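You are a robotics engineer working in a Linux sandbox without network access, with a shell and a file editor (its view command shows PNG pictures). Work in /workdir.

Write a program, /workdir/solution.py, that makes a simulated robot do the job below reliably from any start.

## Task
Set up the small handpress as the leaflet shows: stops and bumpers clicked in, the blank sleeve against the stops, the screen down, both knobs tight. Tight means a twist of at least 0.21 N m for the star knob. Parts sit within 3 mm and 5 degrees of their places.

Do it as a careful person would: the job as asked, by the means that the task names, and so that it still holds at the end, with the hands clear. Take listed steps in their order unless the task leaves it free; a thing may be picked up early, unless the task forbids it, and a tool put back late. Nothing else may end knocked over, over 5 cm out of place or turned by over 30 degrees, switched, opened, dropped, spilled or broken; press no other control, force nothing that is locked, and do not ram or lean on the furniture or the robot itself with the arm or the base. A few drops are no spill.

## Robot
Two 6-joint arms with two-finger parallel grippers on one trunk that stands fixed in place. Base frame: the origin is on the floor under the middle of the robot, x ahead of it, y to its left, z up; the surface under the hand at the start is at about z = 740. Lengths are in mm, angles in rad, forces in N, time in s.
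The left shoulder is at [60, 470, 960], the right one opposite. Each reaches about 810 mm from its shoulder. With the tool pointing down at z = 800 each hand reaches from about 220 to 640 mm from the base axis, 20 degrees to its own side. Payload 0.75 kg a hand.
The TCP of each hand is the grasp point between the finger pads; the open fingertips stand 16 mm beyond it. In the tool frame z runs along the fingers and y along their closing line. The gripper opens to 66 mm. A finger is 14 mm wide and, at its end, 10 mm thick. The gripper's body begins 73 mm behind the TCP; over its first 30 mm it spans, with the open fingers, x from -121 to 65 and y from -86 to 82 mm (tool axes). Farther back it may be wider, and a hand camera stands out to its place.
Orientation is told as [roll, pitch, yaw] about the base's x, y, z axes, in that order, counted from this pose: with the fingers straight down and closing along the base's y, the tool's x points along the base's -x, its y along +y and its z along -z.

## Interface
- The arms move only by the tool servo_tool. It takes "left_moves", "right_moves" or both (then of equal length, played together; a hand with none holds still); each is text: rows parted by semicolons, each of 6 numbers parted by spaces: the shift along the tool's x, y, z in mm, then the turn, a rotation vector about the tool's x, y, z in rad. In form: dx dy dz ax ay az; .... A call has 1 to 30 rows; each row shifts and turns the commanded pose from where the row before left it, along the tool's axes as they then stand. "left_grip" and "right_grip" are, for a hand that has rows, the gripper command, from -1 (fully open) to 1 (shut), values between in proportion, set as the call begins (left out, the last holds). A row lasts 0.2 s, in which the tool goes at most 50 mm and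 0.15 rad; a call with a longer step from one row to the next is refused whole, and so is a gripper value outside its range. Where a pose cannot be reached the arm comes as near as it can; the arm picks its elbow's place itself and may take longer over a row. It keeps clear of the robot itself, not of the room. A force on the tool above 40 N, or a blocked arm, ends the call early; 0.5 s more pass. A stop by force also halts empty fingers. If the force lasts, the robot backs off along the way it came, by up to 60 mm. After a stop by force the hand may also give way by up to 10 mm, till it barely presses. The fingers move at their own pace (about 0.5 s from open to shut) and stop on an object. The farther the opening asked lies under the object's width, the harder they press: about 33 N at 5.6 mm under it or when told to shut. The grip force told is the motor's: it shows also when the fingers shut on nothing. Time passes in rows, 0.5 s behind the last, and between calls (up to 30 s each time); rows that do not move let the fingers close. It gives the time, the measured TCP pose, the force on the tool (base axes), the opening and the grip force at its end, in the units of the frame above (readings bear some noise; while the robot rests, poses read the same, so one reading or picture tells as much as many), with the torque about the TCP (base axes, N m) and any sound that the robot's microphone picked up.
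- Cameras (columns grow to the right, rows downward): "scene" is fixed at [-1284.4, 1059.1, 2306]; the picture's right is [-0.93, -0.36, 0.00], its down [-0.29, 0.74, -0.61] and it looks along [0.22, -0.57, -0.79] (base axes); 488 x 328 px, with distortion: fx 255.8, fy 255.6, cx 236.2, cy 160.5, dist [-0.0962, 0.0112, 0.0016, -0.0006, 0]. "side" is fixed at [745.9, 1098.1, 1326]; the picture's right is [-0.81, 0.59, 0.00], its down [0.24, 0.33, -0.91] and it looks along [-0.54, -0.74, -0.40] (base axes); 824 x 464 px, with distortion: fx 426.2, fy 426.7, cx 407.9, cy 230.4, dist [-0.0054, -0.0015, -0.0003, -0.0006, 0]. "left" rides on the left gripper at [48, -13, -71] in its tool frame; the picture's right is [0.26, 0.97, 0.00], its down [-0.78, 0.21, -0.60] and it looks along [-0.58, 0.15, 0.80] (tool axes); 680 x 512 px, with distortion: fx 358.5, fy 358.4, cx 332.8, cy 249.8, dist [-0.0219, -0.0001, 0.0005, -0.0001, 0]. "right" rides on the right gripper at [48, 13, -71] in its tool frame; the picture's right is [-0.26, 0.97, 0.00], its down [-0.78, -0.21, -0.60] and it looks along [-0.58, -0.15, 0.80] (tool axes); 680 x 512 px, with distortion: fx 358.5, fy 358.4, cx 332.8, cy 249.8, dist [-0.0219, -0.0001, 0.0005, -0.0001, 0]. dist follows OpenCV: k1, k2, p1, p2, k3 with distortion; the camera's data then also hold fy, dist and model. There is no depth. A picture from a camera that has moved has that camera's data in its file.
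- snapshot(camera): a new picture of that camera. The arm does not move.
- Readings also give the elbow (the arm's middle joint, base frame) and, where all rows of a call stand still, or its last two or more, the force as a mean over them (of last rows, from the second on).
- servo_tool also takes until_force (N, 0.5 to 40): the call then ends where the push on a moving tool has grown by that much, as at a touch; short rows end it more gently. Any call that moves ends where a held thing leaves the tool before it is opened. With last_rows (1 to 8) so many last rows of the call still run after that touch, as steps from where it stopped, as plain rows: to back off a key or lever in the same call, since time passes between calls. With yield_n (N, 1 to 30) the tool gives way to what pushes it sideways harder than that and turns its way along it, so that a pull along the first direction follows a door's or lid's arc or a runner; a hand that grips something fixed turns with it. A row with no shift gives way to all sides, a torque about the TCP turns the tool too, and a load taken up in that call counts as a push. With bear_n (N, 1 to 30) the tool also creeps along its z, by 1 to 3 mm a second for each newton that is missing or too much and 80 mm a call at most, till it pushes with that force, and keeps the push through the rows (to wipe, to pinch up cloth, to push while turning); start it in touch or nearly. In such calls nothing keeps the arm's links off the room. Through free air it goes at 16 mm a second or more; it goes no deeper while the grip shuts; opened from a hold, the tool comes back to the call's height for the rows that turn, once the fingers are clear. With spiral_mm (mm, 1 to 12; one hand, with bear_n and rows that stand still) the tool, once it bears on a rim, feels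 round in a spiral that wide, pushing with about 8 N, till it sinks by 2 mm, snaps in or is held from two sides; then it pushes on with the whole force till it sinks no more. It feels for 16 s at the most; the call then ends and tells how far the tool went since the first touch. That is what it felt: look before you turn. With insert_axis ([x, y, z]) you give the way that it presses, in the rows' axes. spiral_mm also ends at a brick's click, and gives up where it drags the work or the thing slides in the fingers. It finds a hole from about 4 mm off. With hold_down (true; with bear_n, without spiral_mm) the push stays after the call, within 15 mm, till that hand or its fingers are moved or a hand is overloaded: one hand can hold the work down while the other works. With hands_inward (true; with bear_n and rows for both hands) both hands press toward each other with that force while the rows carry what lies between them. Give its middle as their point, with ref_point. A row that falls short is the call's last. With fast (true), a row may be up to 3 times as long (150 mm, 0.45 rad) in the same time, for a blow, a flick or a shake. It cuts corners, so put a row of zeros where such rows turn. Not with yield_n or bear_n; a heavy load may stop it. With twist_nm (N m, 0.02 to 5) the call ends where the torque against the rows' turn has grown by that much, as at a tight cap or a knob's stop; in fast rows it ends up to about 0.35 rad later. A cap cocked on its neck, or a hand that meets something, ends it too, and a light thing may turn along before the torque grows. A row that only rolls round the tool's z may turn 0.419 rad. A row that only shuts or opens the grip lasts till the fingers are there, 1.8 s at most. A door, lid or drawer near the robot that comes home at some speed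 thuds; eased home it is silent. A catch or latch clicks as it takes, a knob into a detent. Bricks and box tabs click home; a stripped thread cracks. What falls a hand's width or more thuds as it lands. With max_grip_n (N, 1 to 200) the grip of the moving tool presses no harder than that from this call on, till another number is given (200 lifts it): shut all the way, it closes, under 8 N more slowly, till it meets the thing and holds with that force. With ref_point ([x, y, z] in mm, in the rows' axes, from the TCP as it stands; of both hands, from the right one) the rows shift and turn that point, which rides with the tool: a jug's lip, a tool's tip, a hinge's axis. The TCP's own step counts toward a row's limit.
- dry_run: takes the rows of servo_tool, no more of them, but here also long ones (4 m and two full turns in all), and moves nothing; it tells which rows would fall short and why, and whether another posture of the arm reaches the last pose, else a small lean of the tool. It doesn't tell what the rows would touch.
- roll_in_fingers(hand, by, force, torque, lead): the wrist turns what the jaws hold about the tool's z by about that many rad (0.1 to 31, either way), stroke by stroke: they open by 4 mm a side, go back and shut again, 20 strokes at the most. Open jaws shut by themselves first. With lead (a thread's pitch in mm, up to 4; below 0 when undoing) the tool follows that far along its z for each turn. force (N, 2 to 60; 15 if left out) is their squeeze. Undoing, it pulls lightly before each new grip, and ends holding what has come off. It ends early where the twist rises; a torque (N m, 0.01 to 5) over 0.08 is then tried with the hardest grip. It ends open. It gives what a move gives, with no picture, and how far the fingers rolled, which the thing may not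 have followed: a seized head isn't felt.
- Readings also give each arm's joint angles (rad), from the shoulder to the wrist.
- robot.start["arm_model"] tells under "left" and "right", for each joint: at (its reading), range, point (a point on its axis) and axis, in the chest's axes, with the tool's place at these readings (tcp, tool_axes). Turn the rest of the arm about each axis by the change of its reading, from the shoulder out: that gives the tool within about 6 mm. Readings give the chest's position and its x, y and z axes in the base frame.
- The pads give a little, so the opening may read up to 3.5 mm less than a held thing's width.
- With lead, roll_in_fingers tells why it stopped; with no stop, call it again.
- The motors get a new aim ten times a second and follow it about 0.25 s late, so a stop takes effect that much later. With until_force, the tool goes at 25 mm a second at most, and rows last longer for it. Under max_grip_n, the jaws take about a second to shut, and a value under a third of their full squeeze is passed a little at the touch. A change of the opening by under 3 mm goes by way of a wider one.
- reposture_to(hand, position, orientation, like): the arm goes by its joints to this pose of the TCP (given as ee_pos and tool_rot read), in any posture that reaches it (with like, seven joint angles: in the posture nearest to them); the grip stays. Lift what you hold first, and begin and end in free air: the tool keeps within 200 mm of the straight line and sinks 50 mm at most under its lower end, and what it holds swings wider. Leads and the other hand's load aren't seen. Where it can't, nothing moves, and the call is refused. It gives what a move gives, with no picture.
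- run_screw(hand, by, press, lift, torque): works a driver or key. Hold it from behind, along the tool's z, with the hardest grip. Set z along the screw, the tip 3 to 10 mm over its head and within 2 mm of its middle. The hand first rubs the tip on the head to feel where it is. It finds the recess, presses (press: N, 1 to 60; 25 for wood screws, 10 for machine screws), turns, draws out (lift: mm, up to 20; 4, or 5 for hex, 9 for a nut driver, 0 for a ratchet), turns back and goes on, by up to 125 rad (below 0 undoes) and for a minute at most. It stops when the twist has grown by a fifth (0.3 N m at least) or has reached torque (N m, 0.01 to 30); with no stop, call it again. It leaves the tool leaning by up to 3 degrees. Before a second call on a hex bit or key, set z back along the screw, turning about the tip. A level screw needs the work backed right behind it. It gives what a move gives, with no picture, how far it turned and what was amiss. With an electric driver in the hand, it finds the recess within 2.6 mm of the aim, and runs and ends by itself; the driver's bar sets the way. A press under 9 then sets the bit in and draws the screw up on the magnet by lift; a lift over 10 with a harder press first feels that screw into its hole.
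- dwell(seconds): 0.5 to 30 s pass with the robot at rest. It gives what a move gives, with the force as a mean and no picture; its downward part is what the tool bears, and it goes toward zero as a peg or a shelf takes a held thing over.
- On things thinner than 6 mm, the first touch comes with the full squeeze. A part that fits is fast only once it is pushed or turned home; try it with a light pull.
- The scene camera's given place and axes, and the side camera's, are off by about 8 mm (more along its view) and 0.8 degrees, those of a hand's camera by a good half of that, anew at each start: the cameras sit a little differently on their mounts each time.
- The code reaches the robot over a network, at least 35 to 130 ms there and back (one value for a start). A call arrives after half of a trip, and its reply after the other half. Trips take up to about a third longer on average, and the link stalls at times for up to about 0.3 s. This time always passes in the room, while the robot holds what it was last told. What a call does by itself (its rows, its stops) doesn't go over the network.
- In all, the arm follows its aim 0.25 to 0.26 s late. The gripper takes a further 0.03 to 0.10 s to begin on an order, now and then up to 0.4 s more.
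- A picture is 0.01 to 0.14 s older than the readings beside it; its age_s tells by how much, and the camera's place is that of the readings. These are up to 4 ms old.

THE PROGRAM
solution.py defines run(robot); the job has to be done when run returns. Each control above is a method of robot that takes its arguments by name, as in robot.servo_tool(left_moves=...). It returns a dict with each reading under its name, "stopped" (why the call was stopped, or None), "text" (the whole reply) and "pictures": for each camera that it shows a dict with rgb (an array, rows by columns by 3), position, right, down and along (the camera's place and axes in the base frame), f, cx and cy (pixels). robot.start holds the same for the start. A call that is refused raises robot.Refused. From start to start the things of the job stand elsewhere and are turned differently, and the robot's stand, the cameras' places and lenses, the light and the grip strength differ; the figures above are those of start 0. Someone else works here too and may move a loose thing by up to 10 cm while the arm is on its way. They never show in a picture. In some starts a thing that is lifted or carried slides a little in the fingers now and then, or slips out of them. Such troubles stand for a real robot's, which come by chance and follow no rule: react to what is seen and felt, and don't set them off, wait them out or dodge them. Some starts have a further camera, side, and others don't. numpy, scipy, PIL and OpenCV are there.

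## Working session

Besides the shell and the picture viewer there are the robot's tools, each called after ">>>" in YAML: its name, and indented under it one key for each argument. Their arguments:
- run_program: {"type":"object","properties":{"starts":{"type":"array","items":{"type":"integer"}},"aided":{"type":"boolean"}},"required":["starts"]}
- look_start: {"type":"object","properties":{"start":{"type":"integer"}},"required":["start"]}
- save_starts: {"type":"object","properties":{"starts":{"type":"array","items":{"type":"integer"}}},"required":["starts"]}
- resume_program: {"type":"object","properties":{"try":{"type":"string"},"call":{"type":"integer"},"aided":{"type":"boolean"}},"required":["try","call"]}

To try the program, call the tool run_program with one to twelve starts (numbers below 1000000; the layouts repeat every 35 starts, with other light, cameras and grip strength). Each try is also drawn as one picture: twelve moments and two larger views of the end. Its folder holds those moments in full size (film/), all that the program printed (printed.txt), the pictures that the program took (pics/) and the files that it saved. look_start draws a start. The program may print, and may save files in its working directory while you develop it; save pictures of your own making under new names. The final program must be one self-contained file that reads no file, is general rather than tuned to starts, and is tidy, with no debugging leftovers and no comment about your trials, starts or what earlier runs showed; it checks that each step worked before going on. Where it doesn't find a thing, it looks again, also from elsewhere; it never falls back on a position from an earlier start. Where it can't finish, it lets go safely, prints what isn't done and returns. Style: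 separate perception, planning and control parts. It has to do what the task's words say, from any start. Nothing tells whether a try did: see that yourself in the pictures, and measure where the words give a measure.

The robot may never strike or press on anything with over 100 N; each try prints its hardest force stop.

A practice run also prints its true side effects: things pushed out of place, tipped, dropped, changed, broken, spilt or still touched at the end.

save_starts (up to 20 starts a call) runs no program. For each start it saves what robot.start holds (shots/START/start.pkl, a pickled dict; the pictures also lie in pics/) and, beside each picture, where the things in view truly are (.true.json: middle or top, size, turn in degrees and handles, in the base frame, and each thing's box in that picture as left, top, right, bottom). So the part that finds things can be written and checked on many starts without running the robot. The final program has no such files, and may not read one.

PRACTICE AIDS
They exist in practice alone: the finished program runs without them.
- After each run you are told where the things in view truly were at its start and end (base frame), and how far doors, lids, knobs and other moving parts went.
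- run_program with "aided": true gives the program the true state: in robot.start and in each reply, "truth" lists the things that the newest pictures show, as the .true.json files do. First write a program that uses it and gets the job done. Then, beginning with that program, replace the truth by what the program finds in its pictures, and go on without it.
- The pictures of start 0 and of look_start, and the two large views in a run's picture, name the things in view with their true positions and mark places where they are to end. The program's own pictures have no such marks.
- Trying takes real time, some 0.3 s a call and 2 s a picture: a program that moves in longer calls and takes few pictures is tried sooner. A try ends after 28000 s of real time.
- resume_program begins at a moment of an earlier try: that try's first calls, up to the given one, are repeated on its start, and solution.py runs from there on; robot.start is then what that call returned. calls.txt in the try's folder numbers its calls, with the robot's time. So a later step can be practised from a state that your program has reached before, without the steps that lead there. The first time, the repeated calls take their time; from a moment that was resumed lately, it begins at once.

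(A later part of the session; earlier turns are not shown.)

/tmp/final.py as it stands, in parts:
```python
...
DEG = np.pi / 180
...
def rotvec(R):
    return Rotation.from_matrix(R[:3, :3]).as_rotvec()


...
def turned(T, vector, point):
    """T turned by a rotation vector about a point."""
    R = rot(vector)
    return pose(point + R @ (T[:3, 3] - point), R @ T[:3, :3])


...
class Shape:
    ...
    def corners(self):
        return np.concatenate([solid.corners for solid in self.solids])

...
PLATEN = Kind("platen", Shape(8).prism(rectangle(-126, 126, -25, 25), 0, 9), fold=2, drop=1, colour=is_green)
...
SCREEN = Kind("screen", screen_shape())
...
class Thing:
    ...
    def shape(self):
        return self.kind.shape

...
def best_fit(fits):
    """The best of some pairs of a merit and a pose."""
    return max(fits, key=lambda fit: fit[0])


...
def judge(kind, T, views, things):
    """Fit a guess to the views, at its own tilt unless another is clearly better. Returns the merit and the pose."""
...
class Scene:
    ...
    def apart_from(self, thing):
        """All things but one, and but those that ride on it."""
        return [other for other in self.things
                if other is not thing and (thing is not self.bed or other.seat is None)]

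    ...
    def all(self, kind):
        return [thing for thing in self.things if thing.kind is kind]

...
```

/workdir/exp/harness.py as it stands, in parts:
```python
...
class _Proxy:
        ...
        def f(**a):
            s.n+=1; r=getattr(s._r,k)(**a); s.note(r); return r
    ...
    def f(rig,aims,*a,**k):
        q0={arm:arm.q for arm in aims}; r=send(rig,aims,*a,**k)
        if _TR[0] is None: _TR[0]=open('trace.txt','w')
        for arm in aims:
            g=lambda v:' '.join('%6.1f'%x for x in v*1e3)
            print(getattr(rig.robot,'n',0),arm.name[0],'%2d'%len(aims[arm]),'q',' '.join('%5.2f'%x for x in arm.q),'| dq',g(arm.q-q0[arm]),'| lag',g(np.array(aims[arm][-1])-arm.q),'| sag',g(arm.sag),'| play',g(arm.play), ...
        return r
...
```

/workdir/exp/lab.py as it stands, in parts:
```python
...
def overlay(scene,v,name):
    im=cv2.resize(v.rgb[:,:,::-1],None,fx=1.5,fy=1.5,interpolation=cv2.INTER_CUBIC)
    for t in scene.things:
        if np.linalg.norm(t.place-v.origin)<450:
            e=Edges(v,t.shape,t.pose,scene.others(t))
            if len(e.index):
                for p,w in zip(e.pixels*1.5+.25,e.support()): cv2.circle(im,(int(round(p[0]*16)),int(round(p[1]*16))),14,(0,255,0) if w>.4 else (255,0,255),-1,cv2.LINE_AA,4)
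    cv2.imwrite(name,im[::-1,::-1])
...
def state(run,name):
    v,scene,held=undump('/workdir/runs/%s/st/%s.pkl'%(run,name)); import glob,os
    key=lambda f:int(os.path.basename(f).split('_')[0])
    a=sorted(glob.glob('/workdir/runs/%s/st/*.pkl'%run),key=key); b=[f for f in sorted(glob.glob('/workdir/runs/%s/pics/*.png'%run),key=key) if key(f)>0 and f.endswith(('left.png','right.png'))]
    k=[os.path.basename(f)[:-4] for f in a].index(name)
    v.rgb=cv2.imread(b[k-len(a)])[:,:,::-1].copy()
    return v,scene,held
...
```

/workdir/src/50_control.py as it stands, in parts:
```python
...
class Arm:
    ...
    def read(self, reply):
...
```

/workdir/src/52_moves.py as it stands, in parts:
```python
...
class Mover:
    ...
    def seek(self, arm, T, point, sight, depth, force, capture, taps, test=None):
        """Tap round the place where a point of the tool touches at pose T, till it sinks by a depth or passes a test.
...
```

```bash
cd /workdir; cat src/22_parts.py; cat exp/dev.py exp/lab.py; ls runs | tail -20; ls runs/057_start87 runs/057_start87/st | head -80
```

```text
TABLE, BED_HEIGHT = 740.0, 30.0
WORKSPACE = np.array([[220.0, -660.0], [780.0, 660.0]])

# Places on the bed, whose frame lies in the middle of its top with x toward the hinge.
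RECESS = (-10.0, 25.0)
STOP_HOLES = [(75.0, 58.5), (-95.0, 58.5), (-146.6, 25.0)]
BUMPER_HOLES = [(-154.0, 89.0), (-154.0, -39.0)]
STUDS = [(139.0, 73.0), (139.0, -23.0)]
SLOT = (-60.0, -90.0)
NOTCH = (-10.0, -10.5)
SPARE_SPOTS = [(50.0, -85.0), (-148.0, -88.0)]
SCREEN_SEAT = level(-5, 25, 6)
HINGE_TOP, STUD_TOP, STEM, THREAD_PITCH = 6.0, 41.0, 8.0, 1.0


def bed_shape():
    shape = Shape(8).prism(rectangle(-180, 180, -120, 120), -30, 0, foot=False)
    shape.solids.clear()
    shape.solid(rectangle(-180, 180, -120, 120), -30, -9)
    for block in ((-180, -136.5, -120, 120), (116.5, 180, -120, 120), (-137, -30, 50.5, 120), (10, 117, 50.5, 120),
                  (-137, -30, -120, -0.5), (10, 117, -120, -0.5), (-31, 11, 71, 120), (-31, 11, -120, -21)):
        shape.solid(rectangle(*block), -10, 0)
    half = np.array([[-126.5, 25.5], [-20, 25.5], [-20, 46], [20, 46], [20, 25.5], [126.5, 25.5]])
    shape.mark(np.r_[half, -half] + RECESS, 0)
    for hole in STOP_HOLES:
        shape.mark(circle(4, hole, 12), 0).mark(circle(7, hole, 12), 0)
    for hole in BUMPER_HOLES:
        shape.mark(circle(5, hole, 12), 0)
    shape.prism(rectangle(-118, -2, -104, -76), 0, 12).mark(rectangle(-108, -12, -94, -86), 12)
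    shape.mark(rectangle(122, 163, -50, 100), HINGE_TOP).solid(rectangle(122, 163, -50, 100), 0, HINGE_TOP)
    shape.solid(rectangle(163, 178, -50, 100), 0, 13)
    shape.step = 4
    for stud in STUDS:
        shape.prism(circle(3, stud, 12), HINGE_TOP, STUD_TOP, foot=False)
    return shape


def tray_shape():
    shape = Shape(8).prism(rectangle(-170, 170, -128, 128), -8, 0, foot=False)
    shape.prism(rectangle(-150, 90, 96, 112), 0, 12.5).prism(rectangle(18, 38, -50, 70), 0, 10)
    shape.prism(rectangle(111, 139, -46, 74), 0, 19)
    for x in (-85, 85):
        shape.prism(rectangle(x - 6, x + 6, -128, -66), 0, 10)
    return shape


def board_shape():
    shape = Shape(8).prism(rectangle(-170, 170, -130, 130), -8, 0, foot=False)
    for x in (-100, 100):
        shape.prism(rectangle(x - 6, x + 6, -120, 120), 0, 10)
    return shape


def screen_shape():
    shape = Shape(8).prism(rectangle(-160, 160, -80, 80), 0, 20).mark(rectangle(-138, 128, -58, 58), 20)
    shape.solids.clear()
    for bar in ((-160, -138, -80, 80), (128, 160, -80, 80), (-139, 129, 58, 80), (-139, 129, -80, -58)):
        shape.solid(rectangle(*bar), 0, 20)
    shape.solid(rectangle(-139, 129, -59, 59), 0, 1)
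    return shape.mark(circle(3.8, (144, 48), 10), 20).mark(circle(3.8, (144, -48), 10), 20)


def peg_shape(head, height, stem):
    shape = Shape(3).lathe([(head, 0), (head, height - 0.8), (head - 0.7, height)], (0, 2))
    return shape.lathe([(stem - 0.8, -STEM), (stem, 0.8 - STEM), (stem, 0)], (0, 2), 12)


def knob_shape():
    star = circle(14.6 + 1.74 * np.cos(np.arange(36) * np.pi / 3), count=36)
    return Shape(3).prism(star, 11, 23, core=circle(14.6, count=12)).prism(circle(7.5, count=12), 0, 11)


def jaw_shape():
    shape = Shape(3).prism(rectangle(-15, 21.3, -21, 21), 0, 8).prism(rectangle(17.6, 21.3, -21, 21), -8, 0)
    return shape.mark(circle(3.4, count=12), 8)


def squeegee_shape():
    handle = [(3.6, 18), (3.6, 70), (3.1, 71.8), (1.8, 73.1), (0.3, 73.6)]
    return Shape(5).lathe(handle, (0,), 12, (42.1, 5.5)).prism(rectangle(-47, 47, -3, 3), 0, 18)


class Kind:
    """A sort of thing, with its shape.

    Fold is how many turns about its z leave it the same (0: any), drop how far over its seat it may be let go,
    and squeeze the hardest grip that it gets. Rests are the tilts, in degrees, at which it can lie. Colour tells
    by lightness, redness and yellowness whether a spot may belong to it, and sure is the merit that a find needs.
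    """

    def __init__(self, name, shape, fold=1, drop=0.0, squeeze=200, rests=(0,), colour=None, sure=0.52):
        self.name, self.shape, self.fold, self.drop, self.squeeze = name, shape, fold, drop, squeeze
        self.rests, self.colour, self.sure = np.array(rests) * DEG, colour, sure

    def twins(self, T, count=24):
        """The poses that cannot be told from T."""
        count = self.fold or count
        if not self.fold and abs(T[2, 2]) < 0.98:
            T = T @ level(0, 0, 0, np.arctan2(T[2, 1], T[2, 0]))
        return [T @ level(0, 0, 0, 2 * np.pi * k / count) for k in range(count)]

    def alike(self, A, B):
        """Are two poses turned in about the same way?"""
        M = A[:3, :3].T @ B[:3, :3]
        if not self.fold:
            return M[2, 2] > 0.88
        return M[2, 2] + (abs if self.fold == 2 else float)(M[0, 0] + M[1, 1]) > 2.75


def is_red(light, red, yellow):
    return red > 0.35


def is_green(light, red, yellow):
    return red < -0.22


def is_black(light, red, yellow):
    return (light < -0.15) & (red < 0.03) & (yellow < -0.02)


def is_white(light, red, yellow):
    return (light > 0.1) & (red < 0.03) & (yellow < -0.02)


BED = Kind("bed", bed_shape(), sure=0.45)
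TRAY = Kind("tray", tray_shape(), sure=0.45)
BOARD = Kind("board", board_shape(), fold=2, sure=0.45)
PLATEN = Kind("platen", Shape(8).prism(rectangle(-126, 126, -25, 25), 0, 9), fold=2, drop=1, colour=is_green)
STOP = Kind("stop", peg_shape(11, 5, 3.9), fold=0, drop=4, rests=(0, 48, 90, 180), colour=is_red)
BUMPER = Kind("bumper", peg_shape(10, 6, 4.8), fold=0, drop=4, rests=(0, 57, 90, 180), colour=is_black)
SLEEVE = Kind("sleeve", Shape(8).prism(rectangle(-125, 125, -22, 22), 0, 3, foot=False), fold=2, drop=5, squeeze=12,
              colour=is_white)
SCREEN = Kind("screen", screen_shape())
JAW = Kind("jaw", jaw_shape(), drop=3, rests=(0, -14, -28, 180))
KNOB = Kind("knob", knob_shape(), fold=0, rests=(0, 54, 90, 180), colour=is_black)
SQUEEGEE = Kind("squeegee", squeegee_shape(), fold=2, sure=0.38)
JAW_ON_STUD = jaw_shape().prism(circle(3, count=16), 8, 15, foot=False)
JAW_REVERSED = level(6.3, 0, 0, np.pi)  # the same block, with its lip at the other end
# What cannot shift on the bed once it is fitted.
FIRM = {PLATEN: PLATEN.shape, STOP: STOP.shape, BUMPER: BUMPER.shape, SCREEN: SCREEN.shape.beyond(90)}

# What lies about at first, in the order in which it is sought: how many, and how high over the table.
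LOW, ANY_HEIGHT = range(0, 19, 3), range(0, 73, 3)
STOCK = [(SCREEN, 1, [18]), (PLATEN, 1, [18]), (SLEEVE, 1, [18]), (TRAY, 1, [0]), (SQUEEGEE, 1, [11]), (BOARD, 1, [0]),
         (KNOB, 2, LOW), (JAW, 2, LOW), (STOP, 3, LOW), (BUMPER, 2, LOW)]
# Likely places of one kind of thing in the frame of another: the holder on the tray, and the board under the platen.
HINTS = [(SQUEEGEE, TRAY, level(127, 14, 3, np.pi / 2)), *[(BOARD, PLATEN, level(0, y, -10)) for y in (97, -97)]]

# The leaflet's steps in their order: each part, and its seat in the bed's frame.
LEAFLET = [(PLATEN, level(*RECESS, -9)),
           *[(STOP, level(*hole, 0)) for hole in STOP_HOLES],
           *[(BUMPER, level(*hole, 0)) for hole in BUMPER_HOLES],
           (SLEEVE, level(-10.6, 25.5, 0)),
           (SCREEN, SCREEN_SEAT),
           *[(JAW, level(*stud, 26)) for stud in STUDS],
           *[(KNOB, level(*stud, 34)) for stud in STUDS],
           (SQUEEGEE, level(*SLOT, -6))]


class Thing:
    """One thing on the table or in a hand."""

    def __init__(self, kind, T):
        self.kind, self.pose = kind, T
        self.seat = None        # its pose in the bed's frame, once it is fitted
        self.home = T[:3, 3]    # where it was at first
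        self.fresh = False      # has it just been sought anew, after a doubt?

    @property
    def shape(self):
        return self.kind.shape

    @property
    def place(self):
        return self.pose[:3, 3]

    def carries(self, other):
        """Does another thing lie over this board?"""
        low, high = self.shape.boxes[:, 0].min(0), self.shape.boxes[:, 1].max(0)
        place = carry(inverse(self.pose), other.place)
        return np.all((low[:2] < place[:2]) & (place[:2] < high[:2]))


import sys,pickle,glob
import numpy as np
for _f in sorted(glob.glob('/workdir/src/*.py'))+['/workdir/exp/harness.py','/workdir/exp/lab.py']: exec(compile(open(_f).read(),_f,'exec'))
def ck(J,name): dump(J,name+'.pkl'); log('CHECKPOINT',name,J.rig.robot.n,J.rig.robot.t)
def resume(robot):
    robot=_Proxy(robot); J=undump(CK[0],robot); robot.n=int(CK[1]); _J[0]=J; Scout.explore=lambda s:None; return J
def true(J,name): return [(t['centre'],t.get('yaw'),t.get('tilt')) for t in J.rig.robot.__dict__.get('last',[]) if name in t['name']]
def log_step(J): ck(J,"s%d"%J.done)
def overlay(scene,v,name):
    im=cv2.resize(v.rgb[:,:,::-1],None,fx=1.5,fy=1.5,interpolation=cv2.INTER_CUBIC)
    for t in scene.things:
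        if np.linalg.norm(t.place-v.origin)<450:
            e=Edges(v,t.shape,t.pose,scene.others(t))
            if len(e.index):
                for p,w in zip(e.pixels*1.5+.25,e.support()): cv2.circle(im,(int(round(p[0]*16)),int(round(p[1]*16))),14,(0,255,0) if w>.4 else (255,0,255),-1,cv2.LINE_AA,4)
    cv2.imwrite(name,im[::-1,::-1])
_N=[0]
def _drawn(refit):
    def f(s,thing,views,*a,**k):
        r=refit(s,thing,views,*a,**k)
        if len(views)<3: _N[0]+=1; overlay(s,views[-1],'o%03d_%s.jpg'%(_N[0],thing.kind.name))
        return r
    return f
Scene.refit=_drawn(Scene.refit)

def _numbered(look):
    def f(rig,arm):
        v=look(rig,arm); v.name='%03d_%s'%(getattr(rig.robot,'n',0),arm.name)
        import os; os.makedirs('st',exist_ok=True); w=copy.copy(v); w.rgb=None
        if _J[0] is not None: dump((w,_J[0].scene,[(a.held,a.grasp,a.style) for a in rig.arms]),'st/%s.pkl'%v.name)
        return v
    return f
_J=[None]
Rig.look=_numbered(Rig.look)
def state(run,name):
    v,scene,held=undump('/workdir/runs/%s/st/%s.pkl'%(run,name)); import glob,os
    key=lambda f:int(os.path.basename(f).split('_')[0])
    a=sorted(glob.glob('/workdir/runs/%s/st/*.pkl'%run),key=key); b=[f for f in sorted(glob.glob('/workdir/runs/%s/pics/*.png'%run),key=key) if key(f)>0 and f.endswith(('left.png','right.png'))]
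    k=[os.path.basename(f)[:-4] for f in a].index(name)
    v.rgb=cv2.imread(b[k-len(a)])[:,:,::-1].copy()
    return v,scene,held
def _drawn2(f0):
    def f(s,thing,views,*a,**k):
        r=f0(s,thing,views,*a,**k); _N[0]+=1; T=thing.pose; thing.pose=r[1]; overlay(s,views[0],'o%03d_find_%s.jpg'%(_N[0],thing.kind.name)); thing.pose=T; return r
    return f
Scene.recognise=_drawn2(Scene.recognise); Scene.seek=_drawn2(Scene.seek)
055_start47
055_start50
055_start53
055_start57
055_start62
055_start69
056_start38
056_start39
056_start40
056_start41
056_start43
056_start45
056_start48
056_start49
056_start52
056_start54
056_start72
056_start85
057_start107
057_start87
runs/057_start87:
calls.txt
film
film.png
log.txt
o001_find_bed.jpg
o002_sleeve.jpg
o003_sleeve.jpg
o004_find_bed.jpg
o005_find_sleeve.jpg
o006_find_sleeve.jpg
o007_find_sleeve.jpg
o008_sleeve.jpg
o009_sleeve.jpg
o010_find_bed.jpg
o011_find_sleeve.jpg
o012_find_sleeve.jpg
o013_sleeve.jpg
o014_sleeve.jpg
o015_find_bed.jpg
o016_find_sleeve.jpg
o017_find_sleeve.jpg
o018_sleeve.jpg
o019_sleeve.jpg
o020_find_bed.jpg
o021_find_sleeve.jpg
o022_find_sleeve.jpg
o023_sleeve.jpg
o024_sleeve.jpg
o025_platen.jpg
o026_platen.jpg
o027_find_bed.jpg
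o028_find_platen.jpg
o029_find_platen.jpg
o030_platen.jpg
o031_platen.jpg
o032_find_bed.jpg
o033_find_platen.jpg
o034_find_platen.jpg
o035_platen.jpg
o036_platen.jpg
o037_find_bed.jpg
o038_find_platen.jpg
o039_platen.jpg
o040_platen.jpg
o041_find_bed.jpg
o042_find_platen.jpg
o043_platen.jpg
o044_platen.jpg
o045_screen.jpg
o046_screen.jpg
o047_find_bed.jpg
o048_find_screen.jpg
o049_screen.jpg
o050_screen.jpg
o051_find_bed.jpg
o052_find_screen.jpg
o053_find_screen.jpg
o054_find_screen.jpg
o055_find_bed.jpg
o056_find_screen.jpg
o057_find_screen.jpg
o058_find_screen.jpg
o059_find_bed.jpg
o060_find_screen.jpg
o061_find_screen.jpg
o062_find_screen.jpg
o063_find_bed.jpg
o064_find_screen.jpg
o065_find_screen.jpg
o066_find_screen.jpg
pics
printed.txt
solution.py
st
trace.txt

runs/057_start87/st:
004_left.pkl
005_right.pkl
```

```bash
cd /workdir; grep -n -E "TEST|SETBACK|aside|missed|search|leg " runs/057_start87/log.txt | cut -c1-220 | tail -60; ls runs/057_start87/st | tr '\n' ' '
```

```text
34:leg sleeve [ 452.94 -512.57  787.02] 1.2 held  t 129
35:TEST sleeve FETCHED 67 t 129 next (20, -152)
39:  search sleeve 0.83 [ 451. -250.  749.] t5 y-178 0.66 [420. -81. 761.] t1 y-179
40:leg sleeve [ 450.56 -250.44  749.5 ] inf   t 163
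43:leg sleeve [ 610.24 -250.27  750.47] 4.8   t 187
46:leg sleeve [ 607.99 -251.08  774.54] 0.8 held  t 200
47:TEST sleeve FETCHED 108 t 200 next (10, -124)
51:  search sleeve 0.79 [ 441. -259.  743.] t6 y-178 0.64 [420. -81. 762.] t0 y-180
52:leg sleeve [ 441.43 -259.23  742.79] 18.0   t 231
55:leg sleeve [ 439.97 -263.27  771.59] 0.4 held  t 246
56:TEST sleeve FETCHED 138 t 246 next (0, -60)
61:  search sleeve 0.81 [ 432. -161.  778.] t13 y178 0.50 [418. -82. 764.] t0 y-180
62:leg sleeve [ 431.99 -161.23  777.54] 3.2   t 277
65:leg sleeve [ 430.07 -161.87  802.72] 1.2 held  t 293
66:TEST sleeve FETCHED 168 t 293 next (-10, -250)
70:  search sleeve 0.72 [ 426. -342.  756.] t4 y180 0.42 [ 375. -262.  739.] t0 y179
71:leg sleeve [ 425.72 -342.19  755.89] 7.7   t 324
74:leg sleeve [ 424.41 -341.32  783.55] 1.0 held  t 348
75:TEST sleeve FETCHED 201 t 348 next None
77:leg platen [482.71 130.08 755.5 ] 4.3   t 360
80:leg platen [480.27 135.81 773.46] 3.2 held  t 375
81:TEST platen FETCHED 222 t 375 next (0, 158)
85:  search platen 0.75 [426.  55. 743.] t5 y-179 0.20 [382.  53. 744.] t0 y-179
86:leg platen [425.59  55.15 742.5 ] inf   t 409
87:  aside 6.39003501458286
89:  missed 0.0 257.0697028742707
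90:SETBACK Failure('the fingers missed the platen') 257
94:  search platen 0.88 [439.  63. 737.] t0 y10 0.12 [381.  54. 737.] t0 y10
95:leg platen [438.96  63.39 737.09] inf   t 464
96:  aside 5.030104236487335
98:  missed 0.0 256.821966011208
99:SETBACK Failure('the fingers missed the platen') 288
103:leg platen [442.71  64.65 737.45] inf   t 511
104:  aside 10.195693255862674
106:  missed 0.1 256.82827499413247
107:SETBACK Failure('the fingers missed the platen') 313
111:leg platen [443.68  65.71 737.31] inf   t 552
112:  aside 15.313677490912676
114:  missed 0.0 256.82995453280773
115:SETBACK Failure('the fingers missed the platen') 338
116:TEST platen GAVEUP 338 t 570 next (0, 117)
117:leg screen [459.07 267.04 755.98] 0.9   t 578
120:leg screen [455.97 269.27 781.  ] 0.6 held  t 590
121:TEST screen FETCHED 353 t 590 next (0, 215)
125:leg screen [425.82 114.41 756.91] 0.9   t 616
128:leg screen [422.45 114.78 780.87] 0.6 held  t 625
129:TEST screen FETCHED 377 t 625 next (0, 110)
134:  search screen 0.25 [431.  14. 752.] t0 y-174
135:  search screen 0.28 [438.  18. 771.] t0 y3
136:SETBACK Failure('the screen is not to be found') 428
141:  search screen 0.25 [431.  14. 753.] t0 y-174
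142:  search screen 0.26 [428.  16. 758.] t0 y-177
143:SETBACK Failure('the screen is not to be found') 477
148:  search screen 0.26 [431.  14. 753.] t0 y-174
149:  search screen 0.25 [429.  18. 766.] t0 y-177 0.18 [ 410. -137.  810.] t0 y-175
150:SETBACK Failure('the screen is not to be found') 526
155:  search screen 0.25 [431.  14. 753.] t0 y-174
156:  search screen 0.26 [427.  15. 758.] t0 y-177
157:SETBACK Failure('the screen is not to be found') 575
158:TEST screen GAVEUP 575 t 1024 next None
004_left.pkl 005_right.pkl 007_left.pkl 008_right.pkl 010_left.pkl 011_right.pkl 013_left.pkl 014_right.pkl 016_left.pkl 017_right.pkl 019_left.pkl 020_right.pkl 022_left.pkl 023_right.pkl 025_left.pkl 026_right.pkl 028_left.pkl 029_right.pkl 031_left.pkl 032_right.pkl 035_right.pkl 054_right.pkl 056_right.pkl 058_right.pkl 060_right.pkl 067_right.pkl 075_right.pkl 077_right.pkl 079_right.pkl 081_right.pkl 083_right.pkl 085_right.pkl 087_right.pkl 095_right.pkl 097_right.pkl 099_right.pkl 101_right.pkl 108_right.pkl 116_right.pkl 118_right.pkl 120_right.pkl 122_right.pkl 124_right.pkl 126_right.pkl 128_right.pkl 130_right.pkl 132_right.pkl 138_right.pkl 146_right.pkl 148_right.pkl 150_right.pkl 152_right.pkl 154_right.pkl 156_right.pkl 158_right.pkl 160_right.pkl 162_right.pkl 168_right.pkl 176_right.pkl 178_right.pkl 180_right.pkl 182_right.pkl 184_right.pkl 186_right.pkl 188_right.pkl 190_right.pkl 192_right.pkl 201_right.pkl 212_left.pkl 214_left.pkl 222_left.pkl 230_right.pkl 232_right.pkl 235_left.pkl 237_left.pkl 239_left.pkl 241_left.pkl 243_left.pkl 246_right.pkl 248_right.pkl 263_right.pkl 265_right.pkl 268_left.pkl 270_left.pkl 272_left.pkl 274_left.pkl 276_left.pkl 279_right.pkl 281_right.pkl 294_right.pkl 296_right.pkl 299_left.pkl 301_left.pkl 304_right.pkl 306_right.pkl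 319_right.pkl 321_right.pkl 324_left.pkl 326_left.pkl 329_right.pkl 331_right.pkl 344_left.pkl 346_left.pkl 353_left.pkl 361_right.pkl 363_right.pkl 366_left.pkl 368_left.pkl 370_left.pkl 372_left.pkl 377_left.pkl 385_right.pkl 387_right.pkl 389_right.pkl 391_right.pkl 393_right.pkl 395_right.pkl 397_right.pkl 400_left.pkl 401_right.pkl 403_left.pkl 404_right.pkl 406_left.pkl 407_right.pkl 409_left.pkl 410_right.pkl 412_left.pkl 413_right.pkl 415_left.pkl 416_right.pkl 418_left.pkl 419_right.pkl 421_left.pkl 422_right.pkl 424_left.pkl 425_right.pkl 427_left.pkl 428_right.pkl 434_right.pkl 436_right.pkl 438_right.pkl 440_right.pkl 442_right.pkl 444_right.pkl 446_right.pkl 449_left.pkl 450_right.pkl 452_left.pkl 453_right.pkl 455_left.pkl 456_right.pkl 458_left.pkl 459_right.pkl 461_left.pkl 462_right.pkl 464_left.pkl 465_right.pkl 467_left.pkl 468_right.pkl 470_left.pkl 471_right.pkl 473_left.pkl 474_right.pkl 476_left.pkl 477_right.pkl 483_right.pkl 485_right.pkl 487_right.pkl 489_right.pkl 491_right.pkl 493_right.pkl 495_right.pkl 498_left.pkl 499_right.pkl 501_left.pkl 502_right.pkl 504_left.pkl 505_right.pkl 507_left.pkl 508_right.pkl 510_left.pkl 511_right.pkl 513_left.pkl 514_right.pkl 516_left.pkl 517_right.pkl 519_left.pkl 520_right.pkl 522_left.pkl 523_right.pkl 525_left.pkl 526_right.pkl 532_right.pkl 534_right.pkl 536_right.pkl 538_right.pkl 540_right.pkl 542_right.pkl 544_right.pkl 547_left.pkl 548_right.pkl 550_left.pkl 551_right.pkl 553_left.pkl 554_right.pkl 556_left.pkl 557_right.pkl 559_left.pkl 560_right.pkl 562_left.pkl 563_right.pkl 565_left.pkl 566_right.pkl 568_left.pkl 569_right.pkl 571_left.pkl 572_right.pkl 574_left.pkl 575_right.pkl 
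```

```bash
cd /workdir; grep -n -E "TEST|SETBACK|aside|missed|search|leg " runs/057_start107/log.txt | cut -c1-220 | tail -50; ls runs/057_start107/st | tr '\n' ' '; cat final.py; cat build.sh
```

```text
13:  search stop 0.76 [ 457. -137.  754.] t48 y-68 0.76 [434. -63. 746.] t0 y59 0.71 [319. -59. 746.] t0 y58 0.33 [ 559. -644.  748.] t90 y-132
14:  search bumper 0.81 [ 623. -129.  754.] t0 y29 0.81 [507. -63. 747.] t0 y29 0.28 [ 424. -192.  763.] t91 y127
15:  search jaw 0.63 [ 693. -188.  746.] t28 y133 0.43 [ 469. -191.  754.] t28 y84
29:leg sleeve [ 496.12 -322.29  756.15] 4.3  staged t 170
32:leg sleeve [ 495.51 -322.71  784.11] 4.0 held staged t 185
36:leg sleeve [422.25   5.29 779.97] 1.6   t 197
39:leg sleeve [422.27   5.21 801.16] 1.3 held  t 218
40:TEST sleeve FETCHED 112 t 218 next (20, -152)
46:  search sleeve 0.75 [420.   5. 781.] t3 y-179 0.41 [470. 120. 760.] t0 y-179
47:leg sleeve [419.9    5.43 781.11] 1.7   t 246
50:leg sleeve [418.59   3.73 807.19] 1.2 held  t 266
51:TEST sleeve FETCHED 143 t 266 next (10, -124)
56:leg sleeve [468.56   5.76 780.58] 1.9   t 288
59:leg sleeve [467.35   8.84 806.37] 1.3 held  t 305
60:TEST sleeve FETCHED 171 t 305 next (0, -60)
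65:  search sleeve 0.81 [481.  45. 772.] t3 y179 0.30 [470. 121. 761.] t0 y179
66:leg sleeve [480.6   45.47 772.09] 4.7   t 334
69:leg sleeve [479.66  46.45 800.64] 0.8 held  t 357
70:TEST sleeve FETCHED 203 t 357 next (-10, -250)
76:  search sleeve 0.82 [480.  46. 772.] t3 y179 0.37 [470. 124. 764.] t1 y-179
77:leg sleeve [480.25  46.09 771.88] 4.7   t 384
80:leg sleeve [477.08  49.83 794.04] 0.8 held  t 404
81:TEST sleeve FETCHED 233 t 404 next None
83:leg platen [511.78 329.66 755.39] 1.4   t 419
86:leg platen [509.63 329.98 781.44] 1.3 held  t 430
87:TEST platen FETCHED 254 t 430 next (0, 158)
91:  search platen 0.88 [480. 255. 738.] t0 y-179 0.30 [431. 255. 738.] t0 y-179
92:leg platen [480.13 255.46 738.04] 8.6   t 459
94:SETBACK Failure('the left arm was stopped in row 4 (left hand): the force on the tool passed its limit at 49 N (the readings are from after the stop); the commanded pose is now the measured one') 284
98:leg platen [480.19 255.22 737.85] 8.7   t 496
101:leg platen [478.71 256.82 760.61] 1.3 held  t 512
102:TEST platen FETCHED 310 t 512 next (0, 117)
107:  search platen 0.30 [432. 236. 768.] t0 y-179 0.10 [374. 236. 770.] t0 y91
108:  search platen 0.19 [480. 207. 785.] t0 y-179 0.14 [564. 224. 795.] t0 y177
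109:SETBACK Failure('the platen is not to be found') 361
114:  search platen 0.24 [431. 236. 768.] t0 y-179 0.10 [374. 236. 770.] t0 y91
115:  search platen 0.30 [479. 236. 768.] t0 y-179 0.09 [563. 230. 737.] t0 y160
116:SETBACK Failure('the platen is not to be found') 410
121:  search platen 0.31 [432. 236. 768.] t0 y-179 0.10 [477. 212. 769.] t0 y165
122:  search platen 0.17 [474. 209. 784.] t0 y-179 0.13 [614. 653. 738.] t0 y95
123:SETBACK Failure('the platen is not to be found') 459
128:  search platen 0.28 [432. 236. 768.] t0 y-179 0.10 [373. 236. 770.] t0 y91
129:  search platen 0.31 [478. 236. 767.] t4 y-179 0.18 [430. 230. 766.] t0 y4
130:SETBACK Failure('the platen is not to be found') 508
131:TEST platen GAVEUP 508 t 842 next (0, 55)
132:SETBACK Failure('no hand can get at the seat of the screen') 512
135:SETBACK Failure('no hand can get at the seat of the screen') 518
138:SETBACK Failure('no hand can get at the seat of the screen') 525
141:SETBACK Failure('no hand can get at the seat of the screen') 532
142:TEST screen GAVEUP 532 t 897 next (0, 215)
004_left.pkl 005_right.pkl 007_left.pkl 008_right.pkl 010_left.pkl 011_right.pkl 013_left.pkl 014_right.pkl 016_left.pkl 017_right.pkl 019_left.pkl 020_right.pkl 022_left.pkl 023_right.pkl 025_left.pkl 026_right.pkl 028_left.pkl 029_right.pkl 031_left.pkl 032_right.pkl 035_right.pkl 037_right.pkl 039_right.pkl 041_right.pkl 043_right.pkl 045_right.pkl 047_right.pkl 049_right.pkl 051_right.pkl 053_right.pkl 055_right.pkl 057_right.pkl 060_left.pkl 078_left.pkl 080_left.pkl 083_right.pkl 085_right.pkl 090_right.pkl 092_right.pkl 101_left.pkl 103_left.pkl 112_left.pkl 119_left.pkl 121_left.pkl 123_left.pkl 125_left.pkl 127_left.pkl 129_left.pkl 131_left.pkl 133_left.pkl 135_left.pkl 143_left.pkl 151_left.pkl 153_left.pkl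 155_left.pkl 157_left.pkl 159_left.pkl 161_left.pkl 171_left.pkl 179_left.pkl 181_left.pkl 183_left.pkl 185_left.pkl 187_left.pkl 189_left.pkl 191_left.pkl 193_left.pkl 195_left.pkl 203_left.pkl 210_left.pkl 212_left.pkl 214_left.pkl 216_left.pkl 218_left.pkl 220_left.pkl 222_left.pkl 224_left.pkl 226_left.pkl 233_left.pkl 246_left.pkl 248_left.pkl 254_left.pkl 262_left.pkl 264_left.pkl 266_left.pkl 268_left.pkl 270_left.pkl 272_left.pkl 274_left.pkl 276_left.pkl 278_left.pkl 290_left.pkl 292_left.pkl 294_left.pkl 296_left.pkl 298_left.pkl 300_left.pkl 310_left.pkl 318_left.pkl 320_left.pkl 322_left.pkl 324_left.pkl 326_left.pkl 328_left.pkl 330_left.pkl 333_left.pkl 334_right.pkl 336_left.pkl 337_right.pkl 339_left.pkl 340_right.pkl 342_left.pkl 343_right.pkl 345_left.pkl 346_right.pkl 348_left.pkl 349_right.pkl 351_left.pkl 352_right.pkl 354_left.pkl 355_right.pkl 357_left.pkl 358_right.pkl 360_left.pkl 361_right.pkl 367_left.pkl 369_left.pkl 371_left.pkl 373_left.pkl 375_left.pkl 377_left.pkl 379_left.pkl 382_left.pkl 383_right.pkl 385_left.pkl 386_right.pkl 388_left.pkl 389_right.pkl 391_left.pkl 392_right.pkl 394_left.pkl 395_right.pkl 397_left.pkl 398_right.pkl 400_left.pkl 401_right.pkl 403_left.pkl 404_right.pkl 406_left.pkl 407_right.pkl 409_left.pkl 410_right.pkl 416_left.pkl 418_left.pkl 420_left.pkl 422_left.pkl 424_left.pkl 426_left.pkl 428_left.pkl 431_left.pkl 432_right.pkl 434_left.pkl 435_right.pkl 437_left.pkl 438_right.pkl 440_left.pkl 441_right.pkl 443_left.pkl 444_right.pkl 446_left.pkl 447_right.pkl 449_left.pkl 450_right.pkl 452_left.pkl 453_right.pkl 455_left.pkl 456_right.pkl 458_left.pkl 459_right.pkl 465_left.pkl 467_left.pkl 469_left.pkl 471_left.pkl 473_left.pkl 475_left.pkl 477_left.pkl 480_left.pkl 481_right.pkl 483_left.pkl 484_right.pkl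 486_left.pkl 487_right.pkl 489_left.pkl 490_right.pkl 492_left.pkl 493_right.pkl 495_left.pkl 496_right.pkl 498_left.pkl 499_right.pkl 501_left.pkl 502_right.pkl 504_left.pkl 505_right.pkl 507_left.pkl 508_right.pkl 516_left.pkl 518_left.pkl 523_left.pkl 525_left.pkl 530_left.pkl 532_left.pkl """Builds solution.py from src without the log lines, and checks it."""
import ast,glob,re,sys
text=''.join(open(f).read() for f in sorted(glob.glob('/workdir/src/*.py')))
lines=text.split('\n'); drop=set()
for n in ast.walk(ast.parse(text)):
    if isinstance(n,ast.Expr) and isinstance(n.value,ast.Call) and getattr(n.value.func,'id','') in('log','log_step'):
        drop|=set(range(n.lineno-1,n.end_lineno))
text='\n'.join(l for i,l in enumerate(lines) if i not in drop)
text=re.sub(r'\n{4,}','\n\n\n',text).rstrip()+'\n'
tree=ast.parse(text)
for i,l in enumerate(text.split('\n')):
    if len(l)>120: print('LONG',len(l),l.strip()[:150])
for f in ast.walk(tree):
    if isinstance(f,ast.FunctionDef):
        st={n.id for n in ast.walk(f) if isinstance(n,ast.Name) and isinstance(n.ctx,ast.Store)}|{a.arg for a in f.args.args}
        ld={n.id for n in ast.walk(f) if isinstance(n,ast.Name) and isinstance(n.ctx,ast.Load)}
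        un=st-ld-{'_','self'}
        if un: print('unused in',f.name,un)
words=re.findall(r'\w+',text)
import collections,builtins; C=collections.Counter(words)
names={n.name for n in ast.walk(tree) if isinstance(n,(ast.FunctionDef,ast.ClassDef))}|{n.id for n in ast.walk(tree) if isinstance(n,ast.Name) and isinstance(n.ctx,ast.Store)}|{n.attr for n in ast.walk(tree) if isinstance(n,ast.Attribute) and isinstance(n.ctx,ast.Store)}
print('used once:',[n for n in names if C[n]<2])
known=names|set(dir(builtins))|{a.arg for n in ast.walk(tree) if isinstance(n,ast.arguments) for a in n.args+n.kwonlyargs+[x for x in(n.vararg,n.kwarg) if x]}|{(a.asname or a.name) for n in ast.walk(tree) if isinstance(n,(ast.Import,ast.ImportFrom)) for a in n.names}|{n.name for n in ast.walk(tree) if isinstance(n,ast.ExceptHandler)}
print('undefined:',{n.id for n in ast.walk(tree) if isinstance(n,ast.Name)}-known)
open(sys.argv[1] if sys.argv[1:] else '/workdir/solution.py','w').write(text); print(text.count('\n'),'lines')
#!/bin/bash
cd /workdir
if [ -z "$1" ]; then cat src/*.py > solution.py; else cat src/*.py exp/harness.py exp/lab.py > solution.py; echo "CK=$(python3 -c "import sys;print(repr(sys.argv[1:]))" "${@:2}")" >> solution.py; cat $1 >> solution.py; fi
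python3 -m py_compile solution.py && rm -rf __pycache__
```

```bash
cd /workdir; rm -rf src_ctx13; cp -r src src_ctx13; cat src/10_geometry.py | sed -n 1,100p; cat src/20_shapes.py | sed -n 60,114p; cat ed.py
```

```text
# ----------------------------------------------------------------------------
# Geometry
# ----------------------------------------------------------------------------

def unit(v):
    v = np.asarray(v, float)
    return v / np.maximum(np.linalg.norm(v, axis=-1, keepdims=True), 1e-12)


def wrap(angle):
    return (angle + np.pi) % (2 * np.pi) - np.pi


def rot(vector):
    return cv2.Rodrigues(np.asarray(vector, float))[0]


def rotvec(R):
    return Rotation.from_matrix(R[:3, :3]).as_rotvec()


def pose(p=(0, 0, 0), R=None):
    T = np.eye(4)
    T[:3, 3] = p
    if R is not None:
        T[:3, :3] = R
    return T


def level(x, y, z, yaw=0.0):
    return pose((x, y, z), rot(Z * yaw))


def inverse(T):
    return pose(-T[:3, :3].T @ T[:3, 3], T[:3, :3].T)


def carry(T, points):
    return np.asarray(points, float) @ T[:3, :3].T + T[:3, 3]


def shifted(T, shift):
    return pose(T[:3, 3] + shift, T[:3, :3])


def turned(T, vector, point):
    """T turned by a rotation vector about a point."""
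    R = rot(vector)
    return pose(point + R @ (T[:3, 3] - point), R @ T[:3, :3])


def nudged(T, twist):
    """T shifted by twist[:3] and turned about its own origin by twist[3:]."""
    return pose(T[:3, 3] + twist[:3], rot(twist[3:]) @ T[:3, :3])


def twist_between(A, B):
    return np.r_[B[:3, 3] - A[:3, 3], rotvec(B[:3, :3] @ A[:3, :3].T)]


def yaw_of(T):
    return np.arctan2(T[1, 0] - T[0, 1], T[0, 0] + T[1, 1])


def gap(A, B):
    return np.linalg.norm(A[:3, 3] - B[:3, 3])


class Convex:
    """A convex solid: the points with normals @ point <= limits."""

    def __init__(self, corners):
        hull = ConvexHull(corners)
        planes = np.unique(np.round(hull.equations, 5), axis=0)
        self.normals, self.limits = planes[:, :3], -planes[:, 3]
        self.corners = hull.points[hull.vertices]

    def distance(self, points):
        """Height of points over the nearest face; below zero inside."""
        return (points @ self.normals.T - self.limits).max(-1)

    def hides(self, points, eye, grow=-0.2):
        """Which points does the solid cover, seen from the eye?"""
        start = self.normals @ eye - self.limits - grow
        slope = (points - eye) @ self.normals.T
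        cross = -start / np.where(np.abs(slope) < 1e-9, 1e-9, slope)
        enter = np.where(slope <= -1e-9, cross, 0).max(1)
        leave = np.where(slope > -1e-9, cross, 1).min(1)
        return enter < leave


# ----------------------------------------------------------------------------
# Kinematics
# ----------------------------------------------------------------------------

class Chain:
    """A six-joint arm whose last three axes meet in the wrist."""

    JOINTS = [0, 1, 3, 4, 5, 6]

        Its quarters may be pulled apart by twice the stretch, to make a rounded block.
        """
        spokes = circle(1, count=count) @ rot(Z * np.pi / count)[:2, :2]
        rings = [raised(radius * spokes + np.sign(spokes) * stretch, z) for radius, z in profile]
        faces = [unit(np.cross(np.roll(low, -1, 0) - low, high - low)) for low, high in zip(rings, rings[1:])]
        faces = [np.tile(-Z, (count, 1)), *faces, np.tile(Z, (count, 1))]
        for k, ring in enumerate(rings):
            for i in range(count):
                j = (i + 1) % count
                self.edge(ring[i], ring[j], faces[k][i], faces[k + 1][i], sharp=k in sharp)
                if k and profile[k][1] - profile[k - 1][1] > 2:
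                    self.edge(rings[k - 1][j], ring[j], faces[k][i], faces[k][j], sharp=False)
        self.solids.append(Convex(np.concatenate(rings)))
        return self

    def beyond(self, x):
        """This shape with only the edges that lie beyond some x."""
        part, kept = copy.copy(self), self.edges[:, 0, 0] > x
        part.edges, part.sharp = self.edges[kept], self.sharp[kept]
        return part

    def corners(self):
        return np.concatenate([solid.corners for solid in self.solids])

    def distance(self, points):
        return np.min([solid.distance(points) for solid in self.solids], 0)

    def boxes(self):
        return np.array([(solid.corners.min(0), solid.corners.max(0)) for solid in self.solids])

    def in_the_way(self, points, eye):
        """The solids that may cover some of the points, seen from an eye."""
        low, high = points.min(0), points.max(0)
        sight = eye - (low + high) / 2 + 1e-6
        ends = (self.boxes - (low + high) / 2 + np.array([low - high, high - low]) / 2) / sight
        enter, leave = ends.min(1).max(1), ends.max(1).min(1)
        return itertools.compress(self.solids, np.maximum(enter, 0) < np.minimum(leave, 1))

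    def facing(self, eye):
        """Which edge points are turned toward an eye, given in the shape's frame."""
        sight = unit(eye - self.edges[:, 0])
        first, second = (self.edges[:, 2] * sight).sum(1), (self.edges[:, 3] * sight).sum(1)
        return np.where(self.sharp, np.maximum(first, second) > 0.12, first * second < 0)

    def from_above(self, T, most=75):
        """Points and tangents of the edges that show from above at a pose."""
        eye, tangents = carry(inverse(T), T[:3, 3] + 5000 * Z), self.edges[:, 1] @ T[:3, :3].T
        shown = self.facing(eye) & (np.abs(tangents[:, 2]) < 0.7)
        for solid in self.solids:
            shown &= ~solid.hides(self.edges[:, 0], eye)
        index = np.flatnonzero(shown)[::shown.sum() // most + 1]
        return carry(T, self.edges[index, 0]), tangents[index]


import glob
def F(k): return glob.glob('/workdir/src/%s_*.py'%k)[0] if isinstance(k,int) else k
def sub(k,a,b,n=1):
    f=F(k); s=open(f).read()
    if s.count(a)!=n: print('MISS',f,s.count(a),repr(a[:70])); return
    open(f,'w').write(s.replace(a,b))
def between(k,a,b,new):
    f=F(k); s=open(f).read()
    if a not in s or (b and b not in s[s.index(a):]): print('MISS',f,repr(a),repr(b)); return
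    i=s.index(a); j=s.index(b,i) if b else len(s)
    open(f,'w').write(s[:i]+new+s[j:])
```

```bash
cd /workdir; python3 - <<'E'
import cv2,numpy as np
exec(open('/workdir/exp/dev.py').read())
ims=[]
for run,names in (('057_start107',['322_left','326_left']),('057_start87',['389_right','393_right'])):
    for n in names:
        v,s,h=state(run,n); ims.append(v.rgb[::-1,::-1,::-1])
cv2.imwrite('v/a.png',np.vstack([np.hstack(ims[:2]),np.hstack(ims[2:])]))
E
```

```text
(no output)
```

View /workdir/v/a.png

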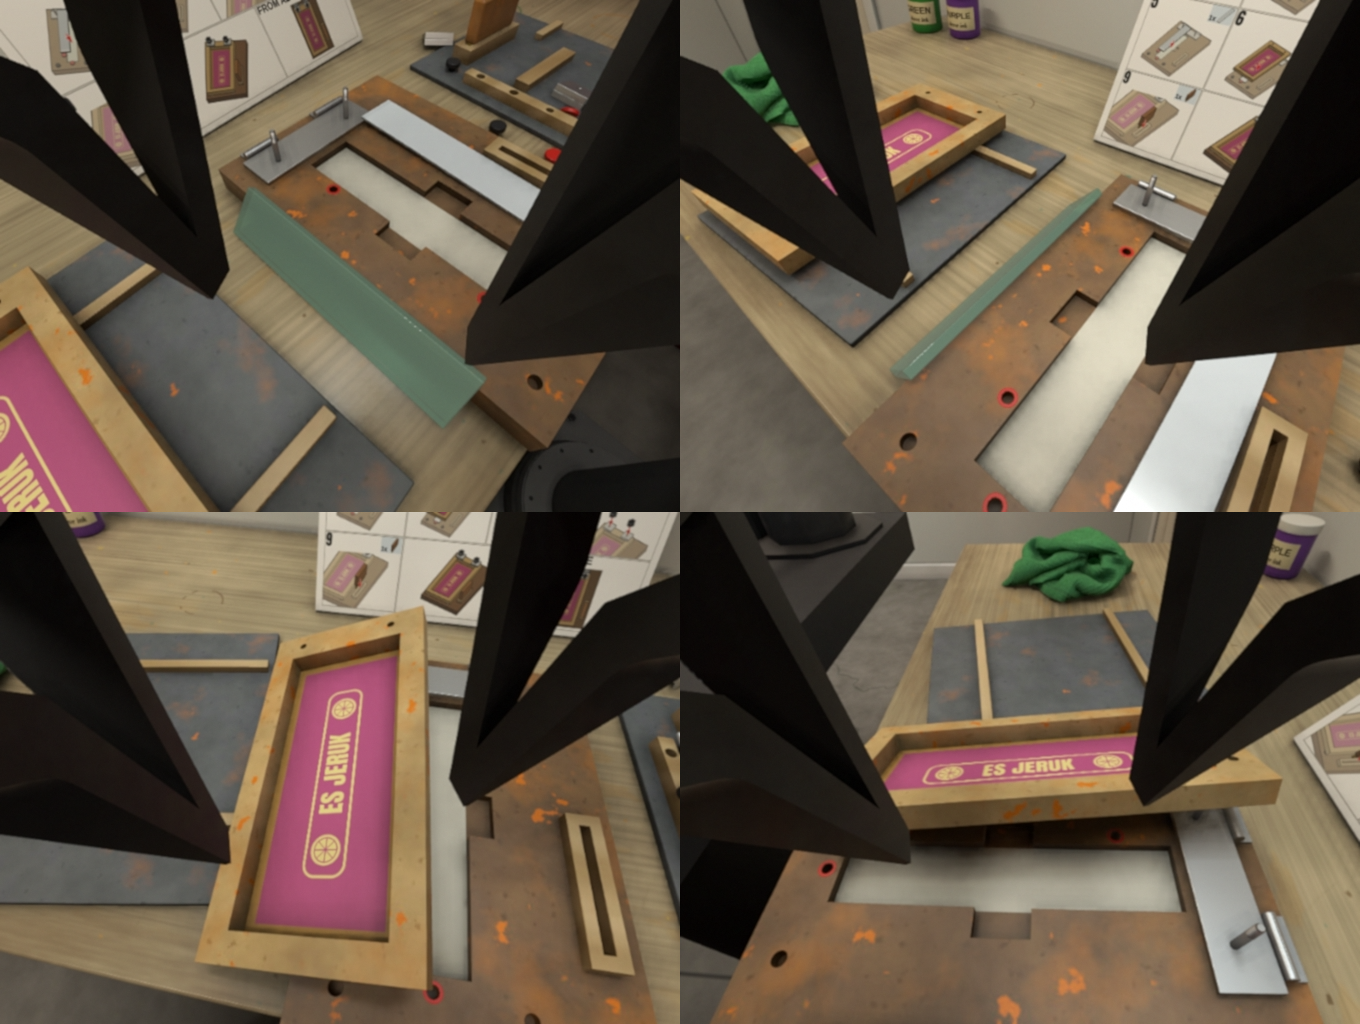

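```bash
cd /workdir; export OMP_NUM_THREADS=1 OPENBLAS_NUM_THREADS=1; cat > exp/lean.py <<'E'
exec(open('/workdir/exp/dev.py').read())
import time
def log(*a): print(*a)
cases=[('057_start107',['322_left','324_left','326_left','328_left','330_left'],PLATEN),('057_start87',['389_right','391_right','393_right','395_right','397_right'],SCREEN),
('057_start107',['371_left','373_left','375_left','377_left','379_left'],PLATEN),('057_start87',['438_right','440_right','442_right','444_right','446_right'],SCREEN)]
def leaning(kind,T):
    high=kind.shape.corners().max(0)
    return [T@turned(np.eye(4),-side*angle*DEG*X,high*[0,side,1]) for side in (1,-1) for angle in (-50,-35,-22,-10,10,22,35,50)]
for run,names,kind in cases[int(sys.argv[1])::2]:
    st=[state(run,n) for n in names]; views=[s[0] for s in st]; scene=st[-1][1]; thing=scene.all(kind)[0]
    radius=np.linalg.norm(thing.shape.corners(),axis=1).max(); spot=thing.place
    t=time.time(); m,T=scene.seek(thing,views,spot[:2]-radius-135,spot[:2]+radius+135,[thing.pose]); print('seek',time.time()-t,m)
    t=time.time()
    known=scene.apart_from(thing)
    fits=[judge(kind,S,views,known) for S in leaning(kind,T)]
    print(' '.join('%.2f'%f[0] for f in fits),time.time()-t)
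    m,T=best_fit(fits); m,T=judge(kind,T,views,known); print(m,T[:3,3],rotvec(T)/DEG,T[2,:3])
    thing.pose=T; overlay(scene,views[0],'v/lean_%s_%s.jpg'%(kind.name,names[0]))
E
(python3 exp/lean.py 0 > /tmp/a0 2>&1 & python3 exp/lean.py 1 > /tmp/a1 2>&1; wait); cat /tmp/a0 /tmp/a1
```

```text
  search platen 0.30 [432. 236. 768.] t0 y-179 0.10 [374. 236. 770.] t0 y91
seek 4.5332252979278564 0.3033298485636936
0.27 0.24 0.27 0.29 0.26 0.18 0.20 0.17 0.11 0.12 0.13 0.27 0.25 0.28 0.21 0.12 2.189833402633667
0.2896680128678969 [431.41 233.62 763.84] [   0.02  -15.66 -178.51] [0.   0.17 0.98]
  search platen 0.24 [431. 236. 768.] t0 y-179 0.10 [374. 236. 770.] t0 y91
seek 3.7669496536254883 0.23569170208175677
0.30 0.24 0.28 0.24 0.20 0.17 0.17 0.18 0.12 0.12 0.13 0.20 0.22 0.24 0.20 0.11 1.7329809665679932
0.3427214638244174 [430.57 225.29 757.05] [   0.52  -81.28 -159.75] [0.   0.81 0.59]
  search screen 0.25 [431.  14. 752.] t0 y-174
seek 10.657099962234497 0.25208072533343334
0.19 0.18 0.23 0.23 0.18 0.15 0.11 0.10 0.20 0.19 0.23 0.27 0.27 0.35 0.21 0.14 2.871034622192383
0.38941339153787224 [433.37  13.17 782.17] [   2.67  -32.96 -172.52] [-0.02  0.37  0.93]
  search screen 0.25 [431.  14. 753.] t0 y-174
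seek 9.400386810302734 0.25029436498846463
0.16 0.26 0.23 0.22 0.17 0.14 0.11 0.09 0.19 0.17 0.21 0.28 0.27 0.31 0.19 0.13 2.7017927169799805
0.3807781952129151 [433.03  13.26 782.15] [   2.71  -32.96 -172.5 ] [-0.02  0.37  0.93]
```

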